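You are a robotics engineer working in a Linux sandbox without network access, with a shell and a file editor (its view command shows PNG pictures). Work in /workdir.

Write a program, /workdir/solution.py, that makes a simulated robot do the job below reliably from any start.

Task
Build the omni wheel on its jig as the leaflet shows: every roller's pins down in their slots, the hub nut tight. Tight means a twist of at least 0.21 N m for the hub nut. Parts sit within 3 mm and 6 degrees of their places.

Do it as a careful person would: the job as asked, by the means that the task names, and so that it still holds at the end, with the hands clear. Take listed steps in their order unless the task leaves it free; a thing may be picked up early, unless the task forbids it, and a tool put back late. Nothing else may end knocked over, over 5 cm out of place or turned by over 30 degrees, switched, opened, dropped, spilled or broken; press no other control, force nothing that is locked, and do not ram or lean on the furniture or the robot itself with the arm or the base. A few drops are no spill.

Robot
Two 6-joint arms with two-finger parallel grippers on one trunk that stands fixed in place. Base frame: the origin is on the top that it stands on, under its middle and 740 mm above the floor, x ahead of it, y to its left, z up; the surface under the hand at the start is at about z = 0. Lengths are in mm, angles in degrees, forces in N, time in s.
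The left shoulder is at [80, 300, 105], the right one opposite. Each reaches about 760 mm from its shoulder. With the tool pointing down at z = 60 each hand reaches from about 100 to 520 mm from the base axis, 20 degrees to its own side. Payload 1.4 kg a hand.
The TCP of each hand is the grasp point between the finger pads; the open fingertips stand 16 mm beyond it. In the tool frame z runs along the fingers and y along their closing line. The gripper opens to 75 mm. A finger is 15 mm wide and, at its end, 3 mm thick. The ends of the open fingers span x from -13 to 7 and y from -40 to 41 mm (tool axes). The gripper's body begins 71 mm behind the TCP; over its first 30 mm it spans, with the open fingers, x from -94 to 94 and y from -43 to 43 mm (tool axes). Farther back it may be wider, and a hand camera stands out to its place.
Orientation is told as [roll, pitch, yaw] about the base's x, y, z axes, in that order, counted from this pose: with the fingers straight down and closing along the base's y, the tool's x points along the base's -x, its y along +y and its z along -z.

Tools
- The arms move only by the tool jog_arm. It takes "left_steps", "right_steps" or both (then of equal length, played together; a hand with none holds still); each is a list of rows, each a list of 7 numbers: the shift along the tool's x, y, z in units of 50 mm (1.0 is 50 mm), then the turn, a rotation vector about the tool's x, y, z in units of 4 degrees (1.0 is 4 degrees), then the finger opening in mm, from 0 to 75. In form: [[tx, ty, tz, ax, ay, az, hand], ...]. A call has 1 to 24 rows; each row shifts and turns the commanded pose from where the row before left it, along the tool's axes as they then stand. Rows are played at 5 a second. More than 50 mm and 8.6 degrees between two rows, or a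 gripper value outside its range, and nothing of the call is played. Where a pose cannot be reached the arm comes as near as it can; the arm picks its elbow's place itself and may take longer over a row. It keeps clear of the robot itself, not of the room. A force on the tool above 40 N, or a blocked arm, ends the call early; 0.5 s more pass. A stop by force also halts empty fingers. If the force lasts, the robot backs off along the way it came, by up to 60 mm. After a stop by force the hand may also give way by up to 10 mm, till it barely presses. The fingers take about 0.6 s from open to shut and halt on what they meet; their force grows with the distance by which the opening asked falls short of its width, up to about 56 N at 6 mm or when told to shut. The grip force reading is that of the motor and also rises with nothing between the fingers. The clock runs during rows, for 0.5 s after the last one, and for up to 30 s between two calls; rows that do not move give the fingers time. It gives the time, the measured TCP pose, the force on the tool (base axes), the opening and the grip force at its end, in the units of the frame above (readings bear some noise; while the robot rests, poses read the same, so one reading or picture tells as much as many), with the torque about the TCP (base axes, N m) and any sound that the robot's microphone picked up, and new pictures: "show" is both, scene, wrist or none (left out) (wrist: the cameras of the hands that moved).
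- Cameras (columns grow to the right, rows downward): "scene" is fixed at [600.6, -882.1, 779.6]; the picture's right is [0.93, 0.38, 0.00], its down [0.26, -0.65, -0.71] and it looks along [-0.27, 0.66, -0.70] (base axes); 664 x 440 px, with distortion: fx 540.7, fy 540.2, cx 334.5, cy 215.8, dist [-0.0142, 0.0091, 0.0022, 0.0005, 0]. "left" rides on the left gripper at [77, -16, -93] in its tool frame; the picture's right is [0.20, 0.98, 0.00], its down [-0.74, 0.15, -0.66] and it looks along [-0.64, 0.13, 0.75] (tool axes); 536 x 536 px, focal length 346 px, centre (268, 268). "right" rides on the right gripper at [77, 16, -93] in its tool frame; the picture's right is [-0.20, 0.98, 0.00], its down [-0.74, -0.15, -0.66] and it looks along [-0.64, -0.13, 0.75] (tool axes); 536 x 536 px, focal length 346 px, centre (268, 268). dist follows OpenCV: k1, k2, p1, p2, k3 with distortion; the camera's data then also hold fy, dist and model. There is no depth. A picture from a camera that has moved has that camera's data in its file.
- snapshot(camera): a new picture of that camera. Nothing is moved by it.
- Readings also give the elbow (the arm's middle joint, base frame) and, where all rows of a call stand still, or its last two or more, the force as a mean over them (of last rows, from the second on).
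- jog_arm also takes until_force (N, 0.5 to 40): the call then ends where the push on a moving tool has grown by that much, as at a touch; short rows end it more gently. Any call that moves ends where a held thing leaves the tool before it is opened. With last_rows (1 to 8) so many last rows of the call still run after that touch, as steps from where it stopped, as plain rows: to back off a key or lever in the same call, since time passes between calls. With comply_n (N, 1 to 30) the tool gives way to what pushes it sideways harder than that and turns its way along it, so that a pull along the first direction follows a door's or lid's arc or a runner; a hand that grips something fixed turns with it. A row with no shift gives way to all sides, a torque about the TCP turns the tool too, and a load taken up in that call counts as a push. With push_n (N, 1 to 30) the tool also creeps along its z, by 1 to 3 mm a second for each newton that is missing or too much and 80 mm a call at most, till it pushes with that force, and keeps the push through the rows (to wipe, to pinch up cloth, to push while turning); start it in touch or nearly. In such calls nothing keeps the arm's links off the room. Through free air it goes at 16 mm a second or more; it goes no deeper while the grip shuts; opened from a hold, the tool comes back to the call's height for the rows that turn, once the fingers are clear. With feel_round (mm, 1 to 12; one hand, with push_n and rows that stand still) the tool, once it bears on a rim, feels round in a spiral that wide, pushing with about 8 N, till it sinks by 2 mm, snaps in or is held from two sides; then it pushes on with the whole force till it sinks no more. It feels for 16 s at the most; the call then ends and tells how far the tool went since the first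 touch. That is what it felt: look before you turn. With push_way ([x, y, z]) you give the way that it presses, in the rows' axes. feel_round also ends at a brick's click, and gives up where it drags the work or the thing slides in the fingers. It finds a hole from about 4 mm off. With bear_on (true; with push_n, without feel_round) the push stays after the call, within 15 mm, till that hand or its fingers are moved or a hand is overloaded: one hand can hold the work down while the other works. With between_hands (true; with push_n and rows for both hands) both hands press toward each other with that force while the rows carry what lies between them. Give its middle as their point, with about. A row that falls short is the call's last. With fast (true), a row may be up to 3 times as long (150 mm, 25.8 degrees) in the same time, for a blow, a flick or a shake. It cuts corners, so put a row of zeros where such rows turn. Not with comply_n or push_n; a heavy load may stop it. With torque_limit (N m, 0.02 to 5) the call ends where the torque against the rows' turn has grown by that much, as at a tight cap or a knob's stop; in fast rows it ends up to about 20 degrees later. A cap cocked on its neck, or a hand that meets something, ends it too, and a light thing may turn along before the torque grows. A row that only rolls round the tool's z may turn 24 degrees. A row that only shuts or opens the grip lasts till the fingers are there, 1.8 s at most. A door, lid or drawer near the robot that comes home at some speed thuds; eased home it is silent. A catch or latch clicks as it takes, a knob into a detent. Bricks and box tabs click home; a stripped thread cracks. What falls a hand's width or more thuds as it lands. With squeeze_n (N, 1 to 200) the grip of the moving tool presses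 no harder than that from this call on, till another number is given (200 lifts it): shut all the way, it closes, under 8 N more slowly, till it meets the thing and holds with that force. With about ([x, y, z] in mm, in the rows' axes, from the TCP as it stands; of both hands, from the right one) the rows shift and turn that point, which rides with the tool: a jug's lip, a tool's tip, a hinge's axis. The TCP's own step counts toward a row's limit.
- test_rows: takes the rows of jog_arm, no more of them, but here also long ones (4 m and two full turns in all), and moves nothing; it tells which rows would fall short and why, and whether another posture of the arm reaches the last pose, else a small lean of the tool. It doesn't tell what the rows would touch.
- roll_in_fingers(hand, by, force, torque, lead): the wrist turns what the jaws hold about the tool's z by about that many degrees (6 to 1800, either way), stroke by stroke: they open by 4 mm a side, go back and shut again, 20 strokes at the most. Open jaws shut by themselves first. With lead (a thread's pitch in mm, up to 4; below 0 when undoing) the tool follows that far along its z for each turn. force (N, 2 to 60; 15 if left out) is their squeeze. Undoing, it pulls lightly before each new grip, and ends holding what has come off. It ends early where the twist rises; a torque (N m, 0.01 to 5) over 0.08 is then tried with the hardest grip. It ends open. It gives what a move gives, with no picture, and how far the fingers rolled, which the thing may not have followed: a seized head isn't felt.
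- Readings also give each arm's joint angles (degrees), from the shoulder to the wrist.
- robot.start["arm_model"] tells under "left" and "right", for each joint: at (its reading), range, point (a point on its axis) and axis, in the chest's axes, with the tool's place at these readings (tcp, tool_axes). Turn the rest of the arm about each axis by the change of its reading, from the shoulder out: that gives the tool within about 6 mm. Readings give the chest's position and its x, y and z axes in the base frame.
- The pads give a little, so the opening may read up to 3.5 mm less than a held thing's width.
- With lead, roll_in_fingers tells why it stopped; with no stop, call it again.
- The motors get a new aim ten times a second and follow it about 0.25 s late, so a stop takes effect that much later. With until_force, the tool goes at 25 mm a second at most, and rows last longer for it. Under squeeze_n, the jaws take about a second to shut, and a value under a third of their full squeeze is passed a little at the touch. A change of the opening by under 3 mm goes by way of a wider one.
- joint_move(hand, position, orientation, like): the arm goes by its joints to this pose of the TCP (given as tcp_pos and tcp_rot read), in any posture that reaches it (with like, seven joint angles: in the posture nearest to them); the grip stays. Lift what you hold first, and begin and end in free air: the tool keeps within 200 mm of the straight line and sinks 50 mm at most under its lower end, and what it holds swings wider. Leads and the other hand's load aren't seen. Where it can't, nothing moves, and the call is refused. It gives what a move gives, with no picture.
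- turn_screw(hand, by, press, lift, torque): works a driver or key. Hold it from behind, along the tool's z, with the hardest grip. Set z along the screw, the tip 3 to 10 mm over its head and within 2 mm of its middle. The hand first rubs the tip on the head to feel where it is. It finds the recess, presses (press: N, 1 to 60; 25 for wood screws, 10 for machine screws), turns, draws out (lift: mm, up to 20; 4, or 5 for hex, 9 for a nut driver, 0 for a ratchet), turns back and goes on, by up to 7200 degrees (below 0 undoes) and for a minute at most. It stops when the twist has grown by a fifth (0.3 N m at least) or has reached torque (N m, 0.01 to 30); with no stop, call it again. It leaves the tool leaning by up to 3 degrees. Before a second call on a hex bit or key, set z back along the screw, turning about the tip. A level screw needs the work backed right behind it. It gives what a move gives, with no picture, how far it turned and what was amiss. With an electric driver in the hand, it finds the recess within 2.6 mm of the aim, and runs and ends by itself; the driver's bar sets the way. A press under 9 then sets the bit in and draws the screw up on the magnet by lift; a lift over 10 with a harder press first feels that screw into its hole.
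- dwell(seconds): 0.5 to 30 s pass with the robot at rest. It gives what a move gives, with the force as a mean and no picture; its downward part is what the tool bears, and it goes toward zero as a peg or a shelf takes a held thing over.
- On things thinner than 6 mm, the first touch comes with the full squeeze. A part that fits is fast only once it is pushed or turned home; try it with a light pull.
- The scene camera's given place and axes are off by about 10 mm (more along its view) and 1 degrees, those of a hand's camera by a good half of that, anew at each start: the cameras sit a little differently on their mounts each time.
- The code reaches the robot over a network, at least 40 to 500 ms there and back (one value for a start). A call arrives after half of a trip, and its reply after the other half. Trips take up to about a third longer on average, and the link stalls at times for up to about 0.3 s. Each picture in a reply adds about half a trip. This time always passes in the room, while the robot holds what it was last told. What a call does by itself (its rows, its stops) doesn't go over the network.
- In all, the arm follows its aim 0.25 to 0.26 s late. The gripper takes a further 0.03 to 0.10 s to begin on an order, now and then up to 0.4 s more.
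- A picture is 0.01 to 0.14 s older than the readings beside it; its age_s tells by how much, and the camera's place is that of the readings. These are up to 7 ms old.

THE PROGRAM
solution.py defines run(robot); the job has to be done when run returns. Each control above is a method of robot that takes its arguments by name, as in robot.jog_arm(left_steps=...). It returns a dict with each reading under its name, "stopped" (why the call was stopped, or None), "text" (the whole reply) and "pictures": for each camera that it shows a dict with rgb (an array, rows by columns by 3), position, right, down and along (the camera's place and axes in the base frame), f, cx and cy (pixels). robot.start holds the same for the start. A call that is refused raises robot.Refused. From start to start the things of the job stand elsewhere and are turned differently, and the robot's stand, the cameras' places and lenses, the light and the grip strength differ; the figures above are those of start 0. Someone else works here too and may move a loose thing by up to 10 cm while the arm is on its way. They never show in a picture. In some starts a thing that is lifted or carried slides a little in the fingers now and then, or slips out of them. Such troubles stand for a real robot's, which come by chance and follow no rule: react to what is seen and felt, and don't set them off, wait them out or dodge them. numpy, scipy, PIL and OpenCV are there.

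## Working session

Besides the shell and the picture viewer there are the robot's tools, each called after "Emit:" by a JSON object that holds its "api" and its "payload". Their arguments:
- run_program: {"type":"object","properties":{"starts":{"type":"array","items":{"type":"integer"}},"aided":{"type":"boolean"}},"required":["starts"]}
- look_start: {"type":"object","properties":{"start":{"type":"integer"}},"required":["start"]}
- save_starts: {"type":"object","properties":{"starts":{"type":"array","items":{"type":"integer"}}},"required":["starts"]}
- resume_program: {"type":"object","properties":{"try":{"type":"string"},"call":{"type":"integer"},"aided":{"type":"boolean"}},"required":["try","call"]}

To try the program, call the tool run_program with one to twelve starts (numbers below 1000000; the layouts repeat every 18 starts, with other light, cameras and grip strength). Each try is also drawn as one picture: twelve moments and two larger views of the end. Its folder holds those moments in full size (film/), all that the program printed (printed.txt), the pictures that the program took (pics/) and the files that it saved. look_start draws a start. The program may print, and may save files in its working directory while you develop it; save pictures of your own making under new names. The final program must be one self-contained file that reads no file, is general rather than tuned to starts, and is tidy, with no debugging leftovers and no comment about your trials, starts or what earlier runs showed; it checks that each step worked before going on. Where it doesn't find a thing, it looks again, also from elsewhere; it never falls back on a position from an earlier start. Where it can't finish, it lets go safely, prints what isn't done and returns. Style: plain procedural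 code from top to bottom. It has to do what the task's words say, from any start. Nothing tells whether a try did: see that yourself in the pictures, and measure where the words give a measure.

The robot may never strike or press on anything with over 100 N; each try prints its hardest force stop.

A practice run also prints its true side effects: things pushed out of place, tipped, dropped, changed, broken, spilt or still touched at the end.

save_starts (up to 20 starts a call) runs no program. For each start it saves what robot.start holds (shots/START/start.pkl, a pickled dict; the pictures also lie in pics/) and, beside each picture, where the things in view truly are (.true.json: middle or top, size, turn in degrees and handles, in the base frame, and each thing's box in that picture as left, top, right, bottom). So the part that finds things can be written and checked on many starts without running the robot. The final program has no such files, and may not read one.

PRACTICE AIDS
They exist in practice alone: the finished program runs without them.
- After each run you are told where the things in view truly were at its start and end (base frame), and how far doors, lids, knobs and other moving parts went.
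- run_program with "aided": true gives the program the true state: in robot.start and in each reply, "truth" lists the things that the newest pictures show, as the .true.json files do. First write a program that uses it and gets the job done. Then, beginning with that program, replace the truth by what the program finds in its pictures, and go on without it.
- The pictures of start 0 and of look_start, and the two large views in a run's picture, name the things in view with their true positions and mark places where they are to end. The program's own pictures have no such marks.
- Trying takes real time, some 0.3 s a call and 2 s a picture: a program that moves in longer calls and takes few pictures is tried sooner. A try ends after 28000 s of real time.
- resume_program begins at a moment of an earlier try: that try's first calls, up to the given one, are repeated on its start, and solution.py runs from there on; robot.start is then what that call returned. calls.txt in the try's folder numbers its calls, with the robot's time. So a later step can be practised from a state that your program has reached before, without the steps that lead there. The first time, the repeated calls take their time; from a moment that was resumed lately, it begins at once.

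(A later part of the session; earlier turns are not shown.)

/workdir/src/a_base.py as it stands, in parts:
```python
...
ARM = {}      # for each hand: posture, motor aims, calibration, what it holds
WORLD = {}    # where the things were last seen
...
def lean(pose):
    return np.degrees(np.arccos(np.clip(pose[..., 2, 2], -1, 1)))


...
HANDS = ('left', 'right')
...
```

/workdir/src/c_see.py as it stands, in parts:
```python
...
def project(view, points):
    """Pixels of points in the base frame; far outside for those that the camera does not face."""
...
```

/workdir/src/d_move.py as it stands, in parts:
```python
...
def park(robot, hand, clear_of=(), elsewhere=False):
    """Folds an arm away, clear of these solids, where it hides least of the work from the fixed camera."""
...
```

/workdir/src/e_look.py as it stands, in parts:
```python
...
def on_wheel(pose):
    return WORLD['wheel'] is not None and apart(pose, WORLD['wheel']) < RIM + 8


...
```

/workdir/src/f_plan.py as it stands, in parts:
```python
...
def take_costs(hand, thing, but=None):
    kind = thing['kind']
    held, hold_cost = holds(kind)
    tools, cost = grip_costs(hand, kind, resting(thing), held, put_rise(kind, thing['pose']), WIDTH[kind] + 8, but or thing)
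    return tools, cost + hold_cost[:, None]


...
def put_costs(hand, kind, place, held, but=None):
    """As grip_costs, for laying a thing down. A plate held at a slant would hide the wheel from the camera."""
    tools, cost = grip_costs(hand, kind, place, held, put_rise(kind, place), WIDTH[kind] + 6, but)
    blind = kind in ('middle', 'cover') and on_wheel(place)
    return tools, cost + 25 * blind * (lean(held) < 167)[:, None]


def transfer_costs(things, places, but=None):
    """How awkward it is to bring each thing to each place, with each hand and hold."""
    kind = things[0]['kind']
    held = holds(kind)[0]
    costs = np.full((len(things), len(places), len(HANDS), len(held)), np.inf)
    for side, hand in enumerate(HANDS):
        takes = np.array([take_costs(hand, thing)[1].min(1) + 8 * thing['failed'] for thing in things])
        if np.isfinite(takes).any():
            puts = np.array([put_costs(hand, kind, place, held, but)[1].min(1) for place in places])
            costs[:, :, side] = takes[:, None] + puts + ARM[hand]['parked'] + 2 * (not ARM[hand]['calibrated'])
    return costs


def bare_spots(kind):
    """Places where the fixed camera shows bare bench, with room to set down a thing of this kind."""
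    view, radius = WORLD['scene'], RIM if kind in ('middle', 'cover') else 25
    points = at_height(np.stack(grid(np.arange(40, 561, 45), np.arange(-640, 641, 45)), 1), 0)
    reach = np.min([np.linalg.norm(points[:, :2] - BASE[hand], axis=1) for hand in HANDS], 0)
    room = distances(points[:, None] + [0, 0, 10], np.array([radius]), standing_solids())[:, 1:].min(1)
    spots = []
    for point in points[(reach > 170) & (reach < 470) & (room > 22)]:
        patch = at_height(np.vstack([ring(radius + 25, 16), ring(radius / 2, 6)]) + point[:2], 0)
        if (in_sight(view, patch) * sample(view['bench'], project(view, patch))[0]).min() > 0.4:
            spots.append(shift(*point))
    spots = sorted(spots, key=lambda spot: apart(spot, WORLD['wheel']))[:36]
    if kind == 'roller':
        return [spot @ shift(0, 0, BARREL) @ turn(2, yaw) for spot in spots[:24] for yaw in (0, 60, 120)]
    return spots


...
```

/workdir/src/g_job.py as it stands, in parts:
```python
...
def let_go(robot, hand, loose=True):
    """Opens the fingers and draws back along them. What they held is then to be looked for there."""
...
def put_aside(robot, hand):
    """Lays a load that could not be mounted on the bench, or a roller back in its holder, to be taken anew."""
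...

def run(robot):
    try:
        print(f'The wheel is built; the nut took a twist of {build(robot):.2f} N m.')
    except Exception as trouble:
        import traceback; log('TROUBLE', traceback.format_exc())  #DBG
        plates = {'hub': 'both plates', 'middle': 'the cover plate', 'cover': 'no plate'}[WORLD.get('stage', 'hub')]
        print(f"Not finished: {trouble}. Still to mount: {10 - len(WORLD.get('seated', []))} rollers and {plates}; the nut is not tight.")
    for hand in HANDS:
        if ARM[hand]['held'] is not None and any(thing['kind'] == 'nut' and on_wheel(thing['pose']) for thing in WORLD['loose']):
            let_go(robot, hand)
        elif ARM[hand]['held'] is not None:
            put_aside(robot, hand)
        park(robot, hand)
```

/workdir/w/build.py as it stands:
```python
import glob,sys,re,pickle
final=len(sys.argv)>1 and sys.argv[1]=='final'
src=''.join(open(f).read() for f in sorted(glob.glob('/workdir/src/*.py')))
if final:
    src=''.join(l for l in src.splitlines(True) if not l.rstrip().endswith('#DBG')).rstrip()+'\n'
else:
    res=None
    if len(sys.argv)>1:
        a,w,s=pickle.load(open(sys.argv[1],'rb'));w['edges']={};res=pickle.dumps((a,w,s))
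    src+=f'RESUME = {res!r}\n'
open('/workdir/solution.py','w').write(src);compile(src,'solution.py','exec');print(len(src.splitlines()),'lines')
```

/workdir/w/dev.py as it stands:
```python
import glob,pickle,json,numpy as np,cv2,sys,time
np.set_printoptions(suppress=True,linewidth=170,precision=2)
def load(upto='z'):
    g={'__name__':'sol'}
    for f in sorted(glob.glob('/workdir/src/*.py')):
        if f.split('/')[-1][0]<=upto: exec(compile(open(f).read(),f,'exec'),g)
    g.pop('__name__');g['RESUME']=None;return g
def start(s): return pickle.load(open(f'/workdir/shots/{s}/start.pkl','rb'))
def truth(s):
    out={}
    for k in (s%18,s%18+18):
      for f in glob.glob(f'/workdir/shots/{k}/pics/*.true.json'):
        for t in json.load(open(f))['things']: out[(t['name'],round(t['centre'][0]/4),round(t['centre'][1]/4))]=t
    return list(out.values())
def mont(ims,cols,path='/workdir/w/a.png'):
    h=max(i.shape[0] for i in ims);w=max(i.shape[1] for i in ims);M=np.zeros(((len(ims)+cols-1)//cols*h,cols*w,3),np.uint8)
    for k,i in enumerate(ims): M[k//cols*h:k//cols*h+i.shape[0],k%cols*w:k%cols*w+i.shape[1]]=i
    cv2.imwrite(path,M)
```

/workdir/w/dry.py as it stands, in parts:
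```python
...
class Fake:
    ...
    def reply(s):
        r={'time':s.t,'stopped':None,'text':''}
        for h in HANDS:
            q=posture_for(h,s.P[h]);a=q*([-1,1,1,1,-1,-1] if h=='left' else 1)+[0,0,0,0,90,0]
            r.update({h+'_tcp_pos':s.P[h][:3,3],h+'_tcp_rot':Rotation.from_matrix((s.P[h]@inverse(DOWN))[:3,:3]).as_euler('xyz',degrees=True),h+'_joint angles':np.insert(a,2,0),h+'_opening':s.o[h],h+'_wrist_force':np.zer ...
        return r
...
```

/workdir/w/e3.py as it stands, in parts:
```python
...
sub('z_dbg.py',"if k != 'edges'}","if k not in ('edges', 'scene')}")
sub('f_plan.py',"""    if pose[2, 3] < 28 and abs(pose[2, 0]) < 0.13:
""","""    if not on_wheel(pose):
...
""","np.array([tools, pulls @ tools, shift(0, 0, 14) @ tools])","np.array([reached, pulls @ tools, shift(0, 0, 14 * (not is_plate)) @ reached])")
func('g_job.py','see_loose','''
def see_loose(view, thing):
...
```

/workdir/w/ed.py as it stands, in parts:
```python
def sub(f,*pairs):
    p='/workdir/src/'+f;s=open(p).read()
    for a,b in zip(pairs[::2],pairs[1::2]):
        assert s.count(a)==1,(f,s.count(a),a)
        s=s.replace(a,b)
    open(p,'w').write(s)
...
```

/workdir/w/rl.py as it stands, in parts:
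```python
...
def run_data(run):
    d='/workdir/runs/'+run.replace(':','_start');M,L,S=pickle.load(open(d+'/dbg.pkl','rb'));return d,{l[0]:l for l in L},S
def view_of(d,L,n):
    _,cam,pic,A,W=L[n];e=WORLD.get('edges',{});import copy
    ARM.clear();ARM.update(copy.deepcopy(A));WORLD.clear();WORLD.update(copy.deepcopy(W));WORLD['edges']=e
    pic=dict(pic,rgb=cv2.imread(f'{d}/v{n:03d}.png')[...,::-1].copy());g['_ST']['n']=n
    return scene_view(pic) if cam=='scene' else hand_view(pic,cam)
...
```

```bash
cd /workdir/w; python3 - <<'E'
from ed import *
sub('f_plan','takes = np.array([take_costs(hand, thing)[1].min(1)','takes = np.array([take_costs(hand, thing, but)[1].min(1)')
E
cat ed.py rl.py; sed -n 1,140p ../src/c_see.py
```

```text
def sub(f,*pairs):
    p='/workdir/src/'+f;s=open(p).read()
    for a,b in zip(pairs[::2],pairs[1::2]):
        assert s.count(a)==1,(f,s.count(a),a)
        s=s.replace(a,b)
    open(p,'w').write(s)
def func(f,name,text):
    import re
    p='/workdir/src/'+f;s=open(p).read();a=s.index('def '+name+'(');m=re.search(r'\n\n\n(?=\S)',s[a:]);b=a+m.end() if m else len(s)
    open(p,'w').write(s[:a]+(text.strip('\n')+('\n\n\n' if m else '\n') if text else '')+s[b:])
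from dev import *
import os;os.chdir('/tmp')
globals().update(g:=load())
def run_data(run):
    d='/workdir/runs/'+run.replace(':','_start');M,L,S=pickle.load(open(d+'/dbg.pkl','rb'));return d,{l[0]:l for l in L},S
def view_of(d,L,n):
    _,cam,pic,A,W=L[n];e=WORLD.get('edges',{});import copy
    ARM.clear();ARM.update(copy.deepcopy(A));WORLD.clear();WORLD.update(copy.deepcopy(W));WORLD['edges']=e
    pic=dict(pic,rgb=cv2.imread(f'{d}/v{n:03d}.png')[...,::-1].copy());g['_ST']['n']=n
    return scene_view(pic) if cam=='scene' else hand_view(pic,cam)
def nearest_slot(wheel,load,layer=0):
    c=[seat(layer,k)@turn(2,a) for k in range(5) for a in (0,180)]
    return min(c,key=lambda s:np.abs(to_step(inverse(wheel@s)@load)[[0,1,5]]).sum())
# ---------------------------------------------------------------- pictures

def colour_gain(picture):
    """Gains that give the bench top its usual blue in this camera's pictures."""
    rgb = picture['rgb'].astype(np.float32)
    blue = (rgb[..., 2] - rgb[..., 0]) / (rgb.sum(2) + 30)
    return np.float32([78, 100, 125]) / np.median(rgb[blue > 0.6 * np.percentile(blue, 92)], 0)


def camera_pose(picture):
    pose = shift(*picture['position'])
    pose[:3, :3] = Rotation.from_matrix(np.c_[picture['right'], picture['down'], picture['along']]).as_matrix()
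    return pose


def make_view(picture, gain, pose, hand=None):
    """A picture with its camera and with maps of the colours that matter, each from 0 to 1."""
    rgb = cv2.GaussianBlur(picture['rgb'].astype(np.float32) * gain, (0, 0), 0.6)
    red, green, blue = cv2.split(rgb)
    total = red + green + blue + 15
    bench = np.clip(((blue - red) / total - 0.04) / 0.06, 0, 1)
    orange = np.clip(((red - green) / total - 0.12) / 0.1, 0, 1) * (red - green > 1.25 * (green - blue))
    brass = np.clip(((green - blue) / total - 0.08) / 0.08, 0, 1) * (red - green < 1.25 * (green - blue)) * (red > green)
    shade = total / np.median(total[bench > 0.9]) if (bench > 0.9).mean() > 0.05 else total / 330
    return {'pose': pose, 'hand': hand, 'size': np.array(red.shape[::-1]),
            'focal': np.array([picture['f'], picture.get('fy', picture['f'])]),
            'middle': np.array([picture['cx'], picture['cy']]) - 0.5, 'dist': picture.get('dist', np.zeros(5)),
            'tones': 255 * (rgb / 255) ** 0.7, 'warmth': red - blue, 'bench': bench, 'orange': orange, 'brass': brass,
            'dark': np.clip((0.75 - shade) / 0.2, 0, 1) * (1 - brass),
            'light': np.clip((shade - 0.8) / 0.3, 0, 1) * (1 - bench) * (1 - orange),
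            'hidden': np.zeros(red.shape, np.uint8)}


def project(view, points):
    """Pixels of points in the base frame; far outside for those that the camera does not face."""
    local = (points - view['pose'][:3, 3]) @ view['pose'][:3, :3]
    x, y = np.moveaxis(local[..., :2] / np.maximum(local[..., 2:], 1), -1, 0)
    k1, k2, p1, p2, k3 = view['dist']
    r2 = np.minimum(x * x + y * y, 1.5)
    radial = 1 + r2 * (k1 + r2 * (k2 + r2 * k3))
    bent = np.stack([x * radial + 2 * p1 * x * y + p2 * (r2 + 2 * x * x),
                     y * radial + 2 * p2 * x * y + p1 * (r2 + 2 * y * y)], -1)
    return np.where(local[..., 2:] > 5, np.clip(bent * view['focal'] + view['middle'], -3000, 3000), -3000)


def ray_to(view, pixel, z):
    """The point at this height that a pixel shows."""
    (fx, fy), (cx, cy) = view['focal'], view['middle']
    flat = cv2.undistortPoints(np.array([[pixel]], float), np.array([[fx, 0, cx], [0, fy, cy], [0, 0, 1]]),
                               np.array(view['dist'], float))[0, 0]
    ray, eye = view['pose'][:3, :3] @ [*flat, 1], view['pose'][:3, 3]
    return eye + ray * (z - eye[2]) / min(ray[2], -1e-3)


def sample(image, pixels, outside=0.0):
    pixels = np.atleast_3d(pixels) if pixels.ndim == 3 else pixels[None]
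    return cv2.remap(image, np.float32(pixels), None, cv2.INTER_LINEAR, borderValue=outside)


def in_sight(view, points, border=4):
    """Which points lie in the picture and not behind the robot."""
    pixels = project(view, points)
    inside = ((pixels > border) & (pixels < view['size'] - 1 - border)).all(-1)
    if len(points):
        in_front = carry(inverse(view['tool']), points)[:, 0] > 8.5 if view['hand'] else False
        inside &= in_front | (sample(view['hidden'], pixels)[0] == 0)
    return inside


def behind(eye, points, solids):
    """Which points are inside one of these solids, or hidden from the eye by one."""
    reach = np.linalg.norm(eye - points, axis=1, keepdims=True)
    rays = points[:, None] + unit(eye - points)[:, None] * np.minimum(np.arange(0, 500, 12.0), reach - 30)[..., None]
    return distances(rays, np.zeros(rays.shape[1]), solids)[:, 1:].min(1) < 4


def scene_view(picture):
    """The view of the fixed camera with the robot masked."""
    view = make_view(picture, WORLD['gain'], WORLD['scene_fix'] @ camera_pose(picture))
    balls = [(shift(13, 0, 98) @ turn(1, -18.9) @ [0, 0, z, 1], 22) for z in range(0, 500, 20)]
    balls += [((8, 0, 25), 50), ((10, 0, 70), 35), ((-115, 0, 630), 75)]
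    for hand in HANDS:
        balls += list(zip(*arm_spheres(hand, posture_now(hand)))) + [((*BASE[hand], z), 50) for z in (30, 90, 150)]
        balls += [(point, 8) for point in carry(tool_now(hand), finger_points(ARM[hand]['opening']))]
    for centre, radius in balls:
        centre = np.array(centre[:3], float)
        size = max(radius + 4, 14) * view['focal'][0] / max((centre - view['pose'][:3, 3]) @ view['pose'][:3, 2], 100)
        cv2.circle(view['hidden'], tuple(np.int32(project(view, centre[None])[0]).tolist()), int(size + 1), 1, -1)
    return view


# ---------------------------------------------------------------- fitting outlines

def edge_offsets(image, pixels, normals, span):
    """How far along each normal the nearest strong edge lies, and where there is one.

    In a picture of one channel only edges count at which it falls along the normal.
    """
    steps = np.arange(-span - 1, span + 1.01, 0.5)
    tangents = normals[:, ::-1] * [-1, 1]
    profile = sum(cv2.remap(image, np.float32((pixels + k * tangents)[:, None] + normals[:, None] * steps[:, None]),
                            None, cv2.INTER_CUBIC, borderMode=cv2.BORDER_REPLICATE) for k in (-1, 0, 1)) / 3
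    change = profile[:, :-2] - profile[:, 2:]
    slope = np.linalg.norm(change, axis=2) if image.ndim == 3 else np.maximum(change, 0)
    peak = (slope[:, 1:-1] >= slope[:, 2:]) & (slope[:, 1:-1] > slope[:, :-2])
    best = np.argmax(peak * np.sqrt(slope[:, 1:-1]) * np.exp(-(steps[2:-2] / span) ** 2), 1)
    rows = np.arange(len(pixels))
    a, b, c = (slope[rows, best + k] for k in range(3))
    return steps[2:-2][best] + 0.25 * (a - c) / np.minimum(a - 2 * b + c, -1e-6), peak[rows, best] & (b > 5)


def drawn(view, pose, outline):
    """The outline's points that can be seen: in its own frame, as pixels, and their normals in the picture."""
    points, tangents = outline(pose)
    seen = in_sight(view, carry(pose, points))
    points, tangents = points[seen], tangents[seen]
    pixels = project(view, carry(pose, points))
    onward = project(view, carry(pose, points + 0.2 * tangents)) - pixels
    return points, pixels, unit(onward[:, ::-1] * [1, -1])


def fit(view, image, outline, guess, sigma, spans, start=None):
    """Moves a pose till its outline lies on the picture's edges.

    sigma tells how far it may stray from the guess (mm, degrees). Returns the pose and the
    share of the outline that found its edge.
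    """
    pose, share = guess if start is None else start, 0.0
    for span in spans:
        points, pixels, normals = drawn(view, pose, outline)
        if len(points) < 12:
            return pose, 0.0
        offsets, found = edge_offsets(image, pixels, normals, span)
        targets, scale = pixels + normals * offsets[:, None], max(0.35, span / 5)
        for _ in range(4):
            trials = np.array([pose] + [pose @ from_step(0.05 * e) for e in np.eye(6)])
            misses = ((project(view, carry(trials, points)) - targets) * normals).sum(-1)
            miss, jacobian = misses[0], (misses[1:] - misses[0]) / 0.05
            weight = found / (scale ** 2 + miss ** 2) * min(1, 60 / len(points))
            pull = to_step(inverse(guess) @ pose) / np.square(sigma)Traceback (most recent call last):
  File "<stdin>", line 2, in <module>
  File "/workdir/w/ed.py", line 2, in sub
    p='/workdir/src/'+f;s=open(p).read()
                          ~~~~^^^
FileNotFoundError: [Errno 2] No such file or directory: '/workdir/src/f_plan'
```

```bash
cd /workdir/w; python3 - <<'E'
from ed import *
sub('f_plan.py','takes = np.array([take_costs(hand, thing)[1].min(1)','takes = np.array([take_costs(hand, thing, but)[1].min(1)')
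E
cat > t34.py <<'E'
from rl import *
import sys
ims=[]
for run in ('015:5','015:15','015:3','015:7'):
    d,L,S=run_data(run)
    n=[k for k in L if L[k][1]=='scene'][-1]
    v=view_of(d,L,n);WORLD['scene']=v
    im=cv2.imread(f'{d}/v{n:03d}.png')
    for kind,col in (('middle',(0,255,0)),):
        pl=bare_spots(kind);print(run,n,len(pl),len(WORLD['loose']),len(WORLD['cradles']))
        for p in pl: cv2.circle(im,tuple(np.int32(project(v,p[None,:3,3])[0]).tolist()),3,col,-1)
    im[v['hidden']>0]=im[v['hidden']>0]*0.6
    ims.append(im)
cv2.imwrite('/workdir/w/a.png',np.vstack([np.hstack(ims[:2]),np.hstack(ims[2:])]))
E
python3 t34.py
```

```text
Traceback (most recent call last):
  File "/workdir/w/t34.py", line 10, in <module>
    pl=bare_spots(kind);print(run,n,len(pl),len(WORLD['loose']),len(WORLD['cradles']))
  File "/workdir/src/f_plan.py", line 113, in bare_spots
    spots = sorted(spots, key=lambda spot: apart(spot, WORLD['wheel']))[:36]
            ~~~~~~^^^^^^^^^^^^^^^^^^^^^^^^^^^^^^^^^^^^^^^^^^^^^^^^^^^^^
  File "/workdir/src/f_plan.py", line 113, in <lambda>
    spots = sorted(spots, key=lambda spot: apart(spot, WORLD['wheel']))[:36]
                                           ~~~~~^^^^^^^^^^^^^^^^^^^^^^
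  File "/workdir/src/a_base.py", line 69, in apart
    return np.linalg.norm((a - b)[..., :2, 3], axis=-1)
                           ~~^~~
TypeError: unsupported operand type(s) for -: 'float' and 'NoneType'
```

View /workdir/w/a.png

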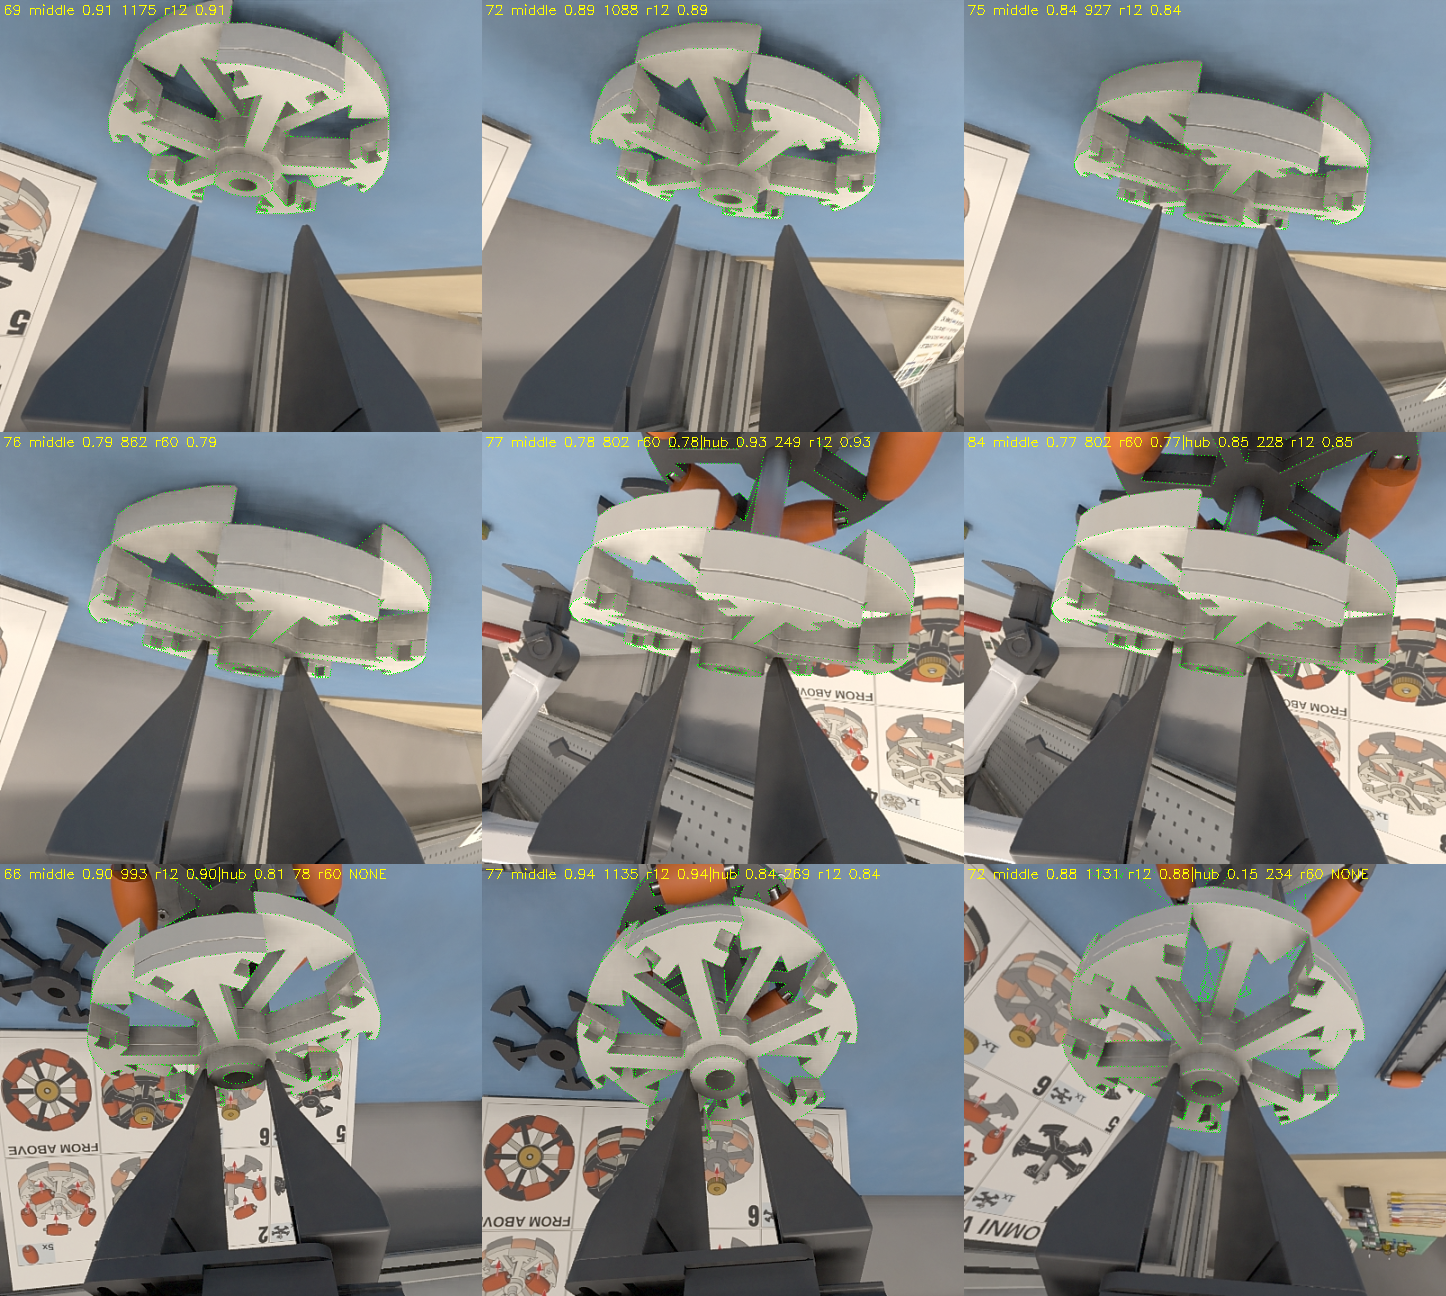

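```bash
cd /workdir/w; sed -i "s/v=view_of(d,L,n);WORLD\['scene'\]=v/v=view_of(d,L,n);W=L[sorted(L)[min(60,len(L)-1)]][4];WORLD.update({k:W[k] for k in ('wheel','loose','cradles','leaflet','scene_fix')});v=scene_view(dict(L[n][2],rgb=cv2.imread(f'{d}\/v{n:03d}.png')[...,::-1].copy()));WORLD['scene']=v/" t34.py; python3 t34.py
```

```text
015:5 1 9 8 10
015:15 62 4 11 10
015:3 1 4 8 10
015:7 186 15 9 10
```

View /workdir/w/a.png

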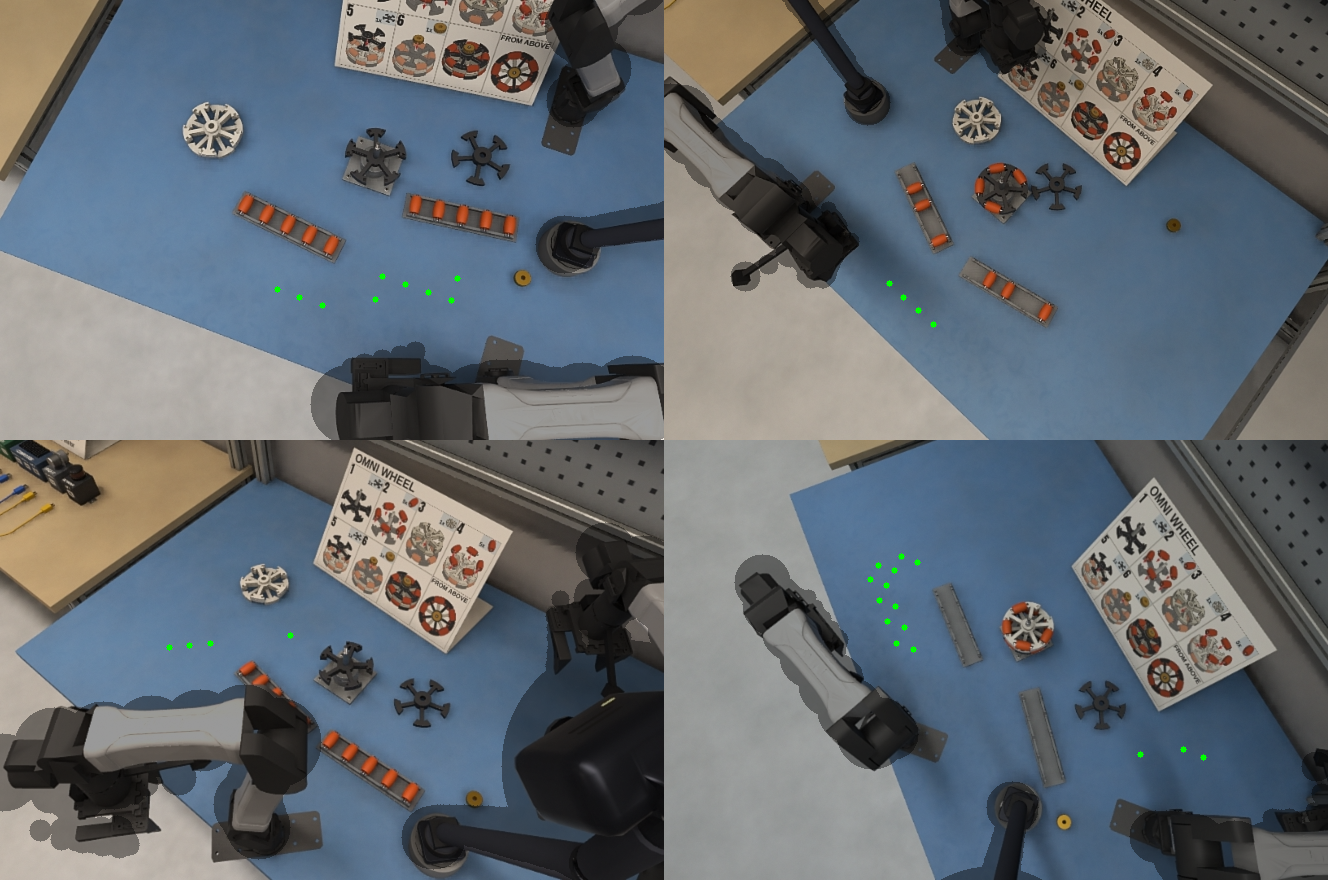

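```bash
cd /workdir/w; python3 - <<'E'
from ed import *
sub('f_plan.py','np.arange(40, 561, 45), np.arange(-640, 641, 45)','np.arange(40, 561, 36), np.arange(-640, 641, 36)',
 "[:36]","[:48]", "spots[:24] for yaw","spots[::2] for yaw")
sub('g_job.py','''    for hand in HANDS:
        if ARM[hand]['held'] is not None and any(thing['kind'] == 'nut' and on_wheel(thing['pose']) for thing in WORLD['loose']):
            let_go(robot, hand)
        elif ARM[hand]['held'] is not None:
            put_aside(robot, hand)
        park(robot, hand)''','''    for hand in HANDS:
        withdraw(robot, hand)''',
'''def run(robot):
''','''def withdraw(robot, hand):
    """Lays down what the hand may still hold and folds the arm away."""
    held = ARM[hand]['held']
    try:
        if held is not None and 'from' in held:
            put_aside(robot, hand)
        elif held is not None:
            let_go(robot, hand)
        park(robot, hand)
    except (RuntimeError, robot.Refused) as trouble:
        print(f'The {hand} hand stays where it is: {trouble}.')


def run(robot):
''')
E
sed -i 's/\.4\*(s.turned>=14)/.7*(s.turned>=14)/' dry.py; python3 dry.py "[1,3,5,7,12,15]"; python3 build.py 2>/dev/null || (cd .. && python3 w/build.py)
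```

```text
The wheel is built; the nut took a twist of 0.70 N m.
1 sim 562s calls 217 pics 125 cpu 20 r0 r0 r0 r0 r0 m31 R8 m1 r0 r0 r0 r0 r0 c0 n1
The wheel is built; the nut took a twist of 0.70 N m.
3 sim 545s calls 212 pics 125 cpu 21 r0 r0 r0 r0 r0 m34 R13 m2 r0 r0 r1 r2 r2 c2 n2
The wheel is built; the nut took a twist of 0.70 N m.
5 sim 715s calls 253 pics 140 cpu 19 r0 r2 r2 r3 r2 minf pulled m37 R43 r1 r3 r4 r10 r14 c29 R31 n6
The wheel is built; the nut took a twist of 0.70 N m.
7 sim 551s calls 214 pics 125 cpu 22 r0 r0 r0 r0 r0 m28 R8 m2 r0 r0 r1 r1 r9 c2 n2
The wheel is built; the nut took a twist of 0.70 N m.
12 sim 558s calls 218 pics 127 cpu 20 r0 r0 r0 r0 r1 m3 r0 r1 r3 r4 r15 c33 R11 c2 n6
The wheel is built; the nut took a twist of 0.70 N m.
15 sim 670s calls 244 pics 137 cpu 21 r0 r1 r2 r4 r5 m29 r1 r6 r9 r11 r22 c29 ninf pulled n9
2058 lines
```

```bash
cd /workdir/w; python3 - <<'E'
from ed import *
sub('f_plan.py','return tools, cost + 25 * blind * (lean(held) < 167)[:, None]','return tools, cost + blind * np.clip(2.5 * (167 - lean(held)), 0, 35)[:, None]')
E
python3 dry.py "[5,15,0]"; cd ..; python3 w/build.py
```

```text
The wheel is built; the nut took a twist of 0.70 N m.
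5 sim 730s calls 260 pics 148 cpu 18 r0 r2 r2 r3 r2 minf pulled m47 R23 m10 r0 r3 r4 r10 r14 c9 n5
The wheel is built; the nut took a twist of 0.70 N m.
15 sim 666s calls 243 pics 137 cpu 19 r0 r1 r2 r4 r5 m9 r1 r6 r9 r11 r22 c9 ninf pulled n9
The wheel is built; the nut took a twist of 0.70 N m.
0 sim 529s calls 213 pics 125 cpu 16 r0 r0 r0 r0 r1 m3 r0 r0 r1 r5 r7 c22 R9 c2 n6
2058 lines
```

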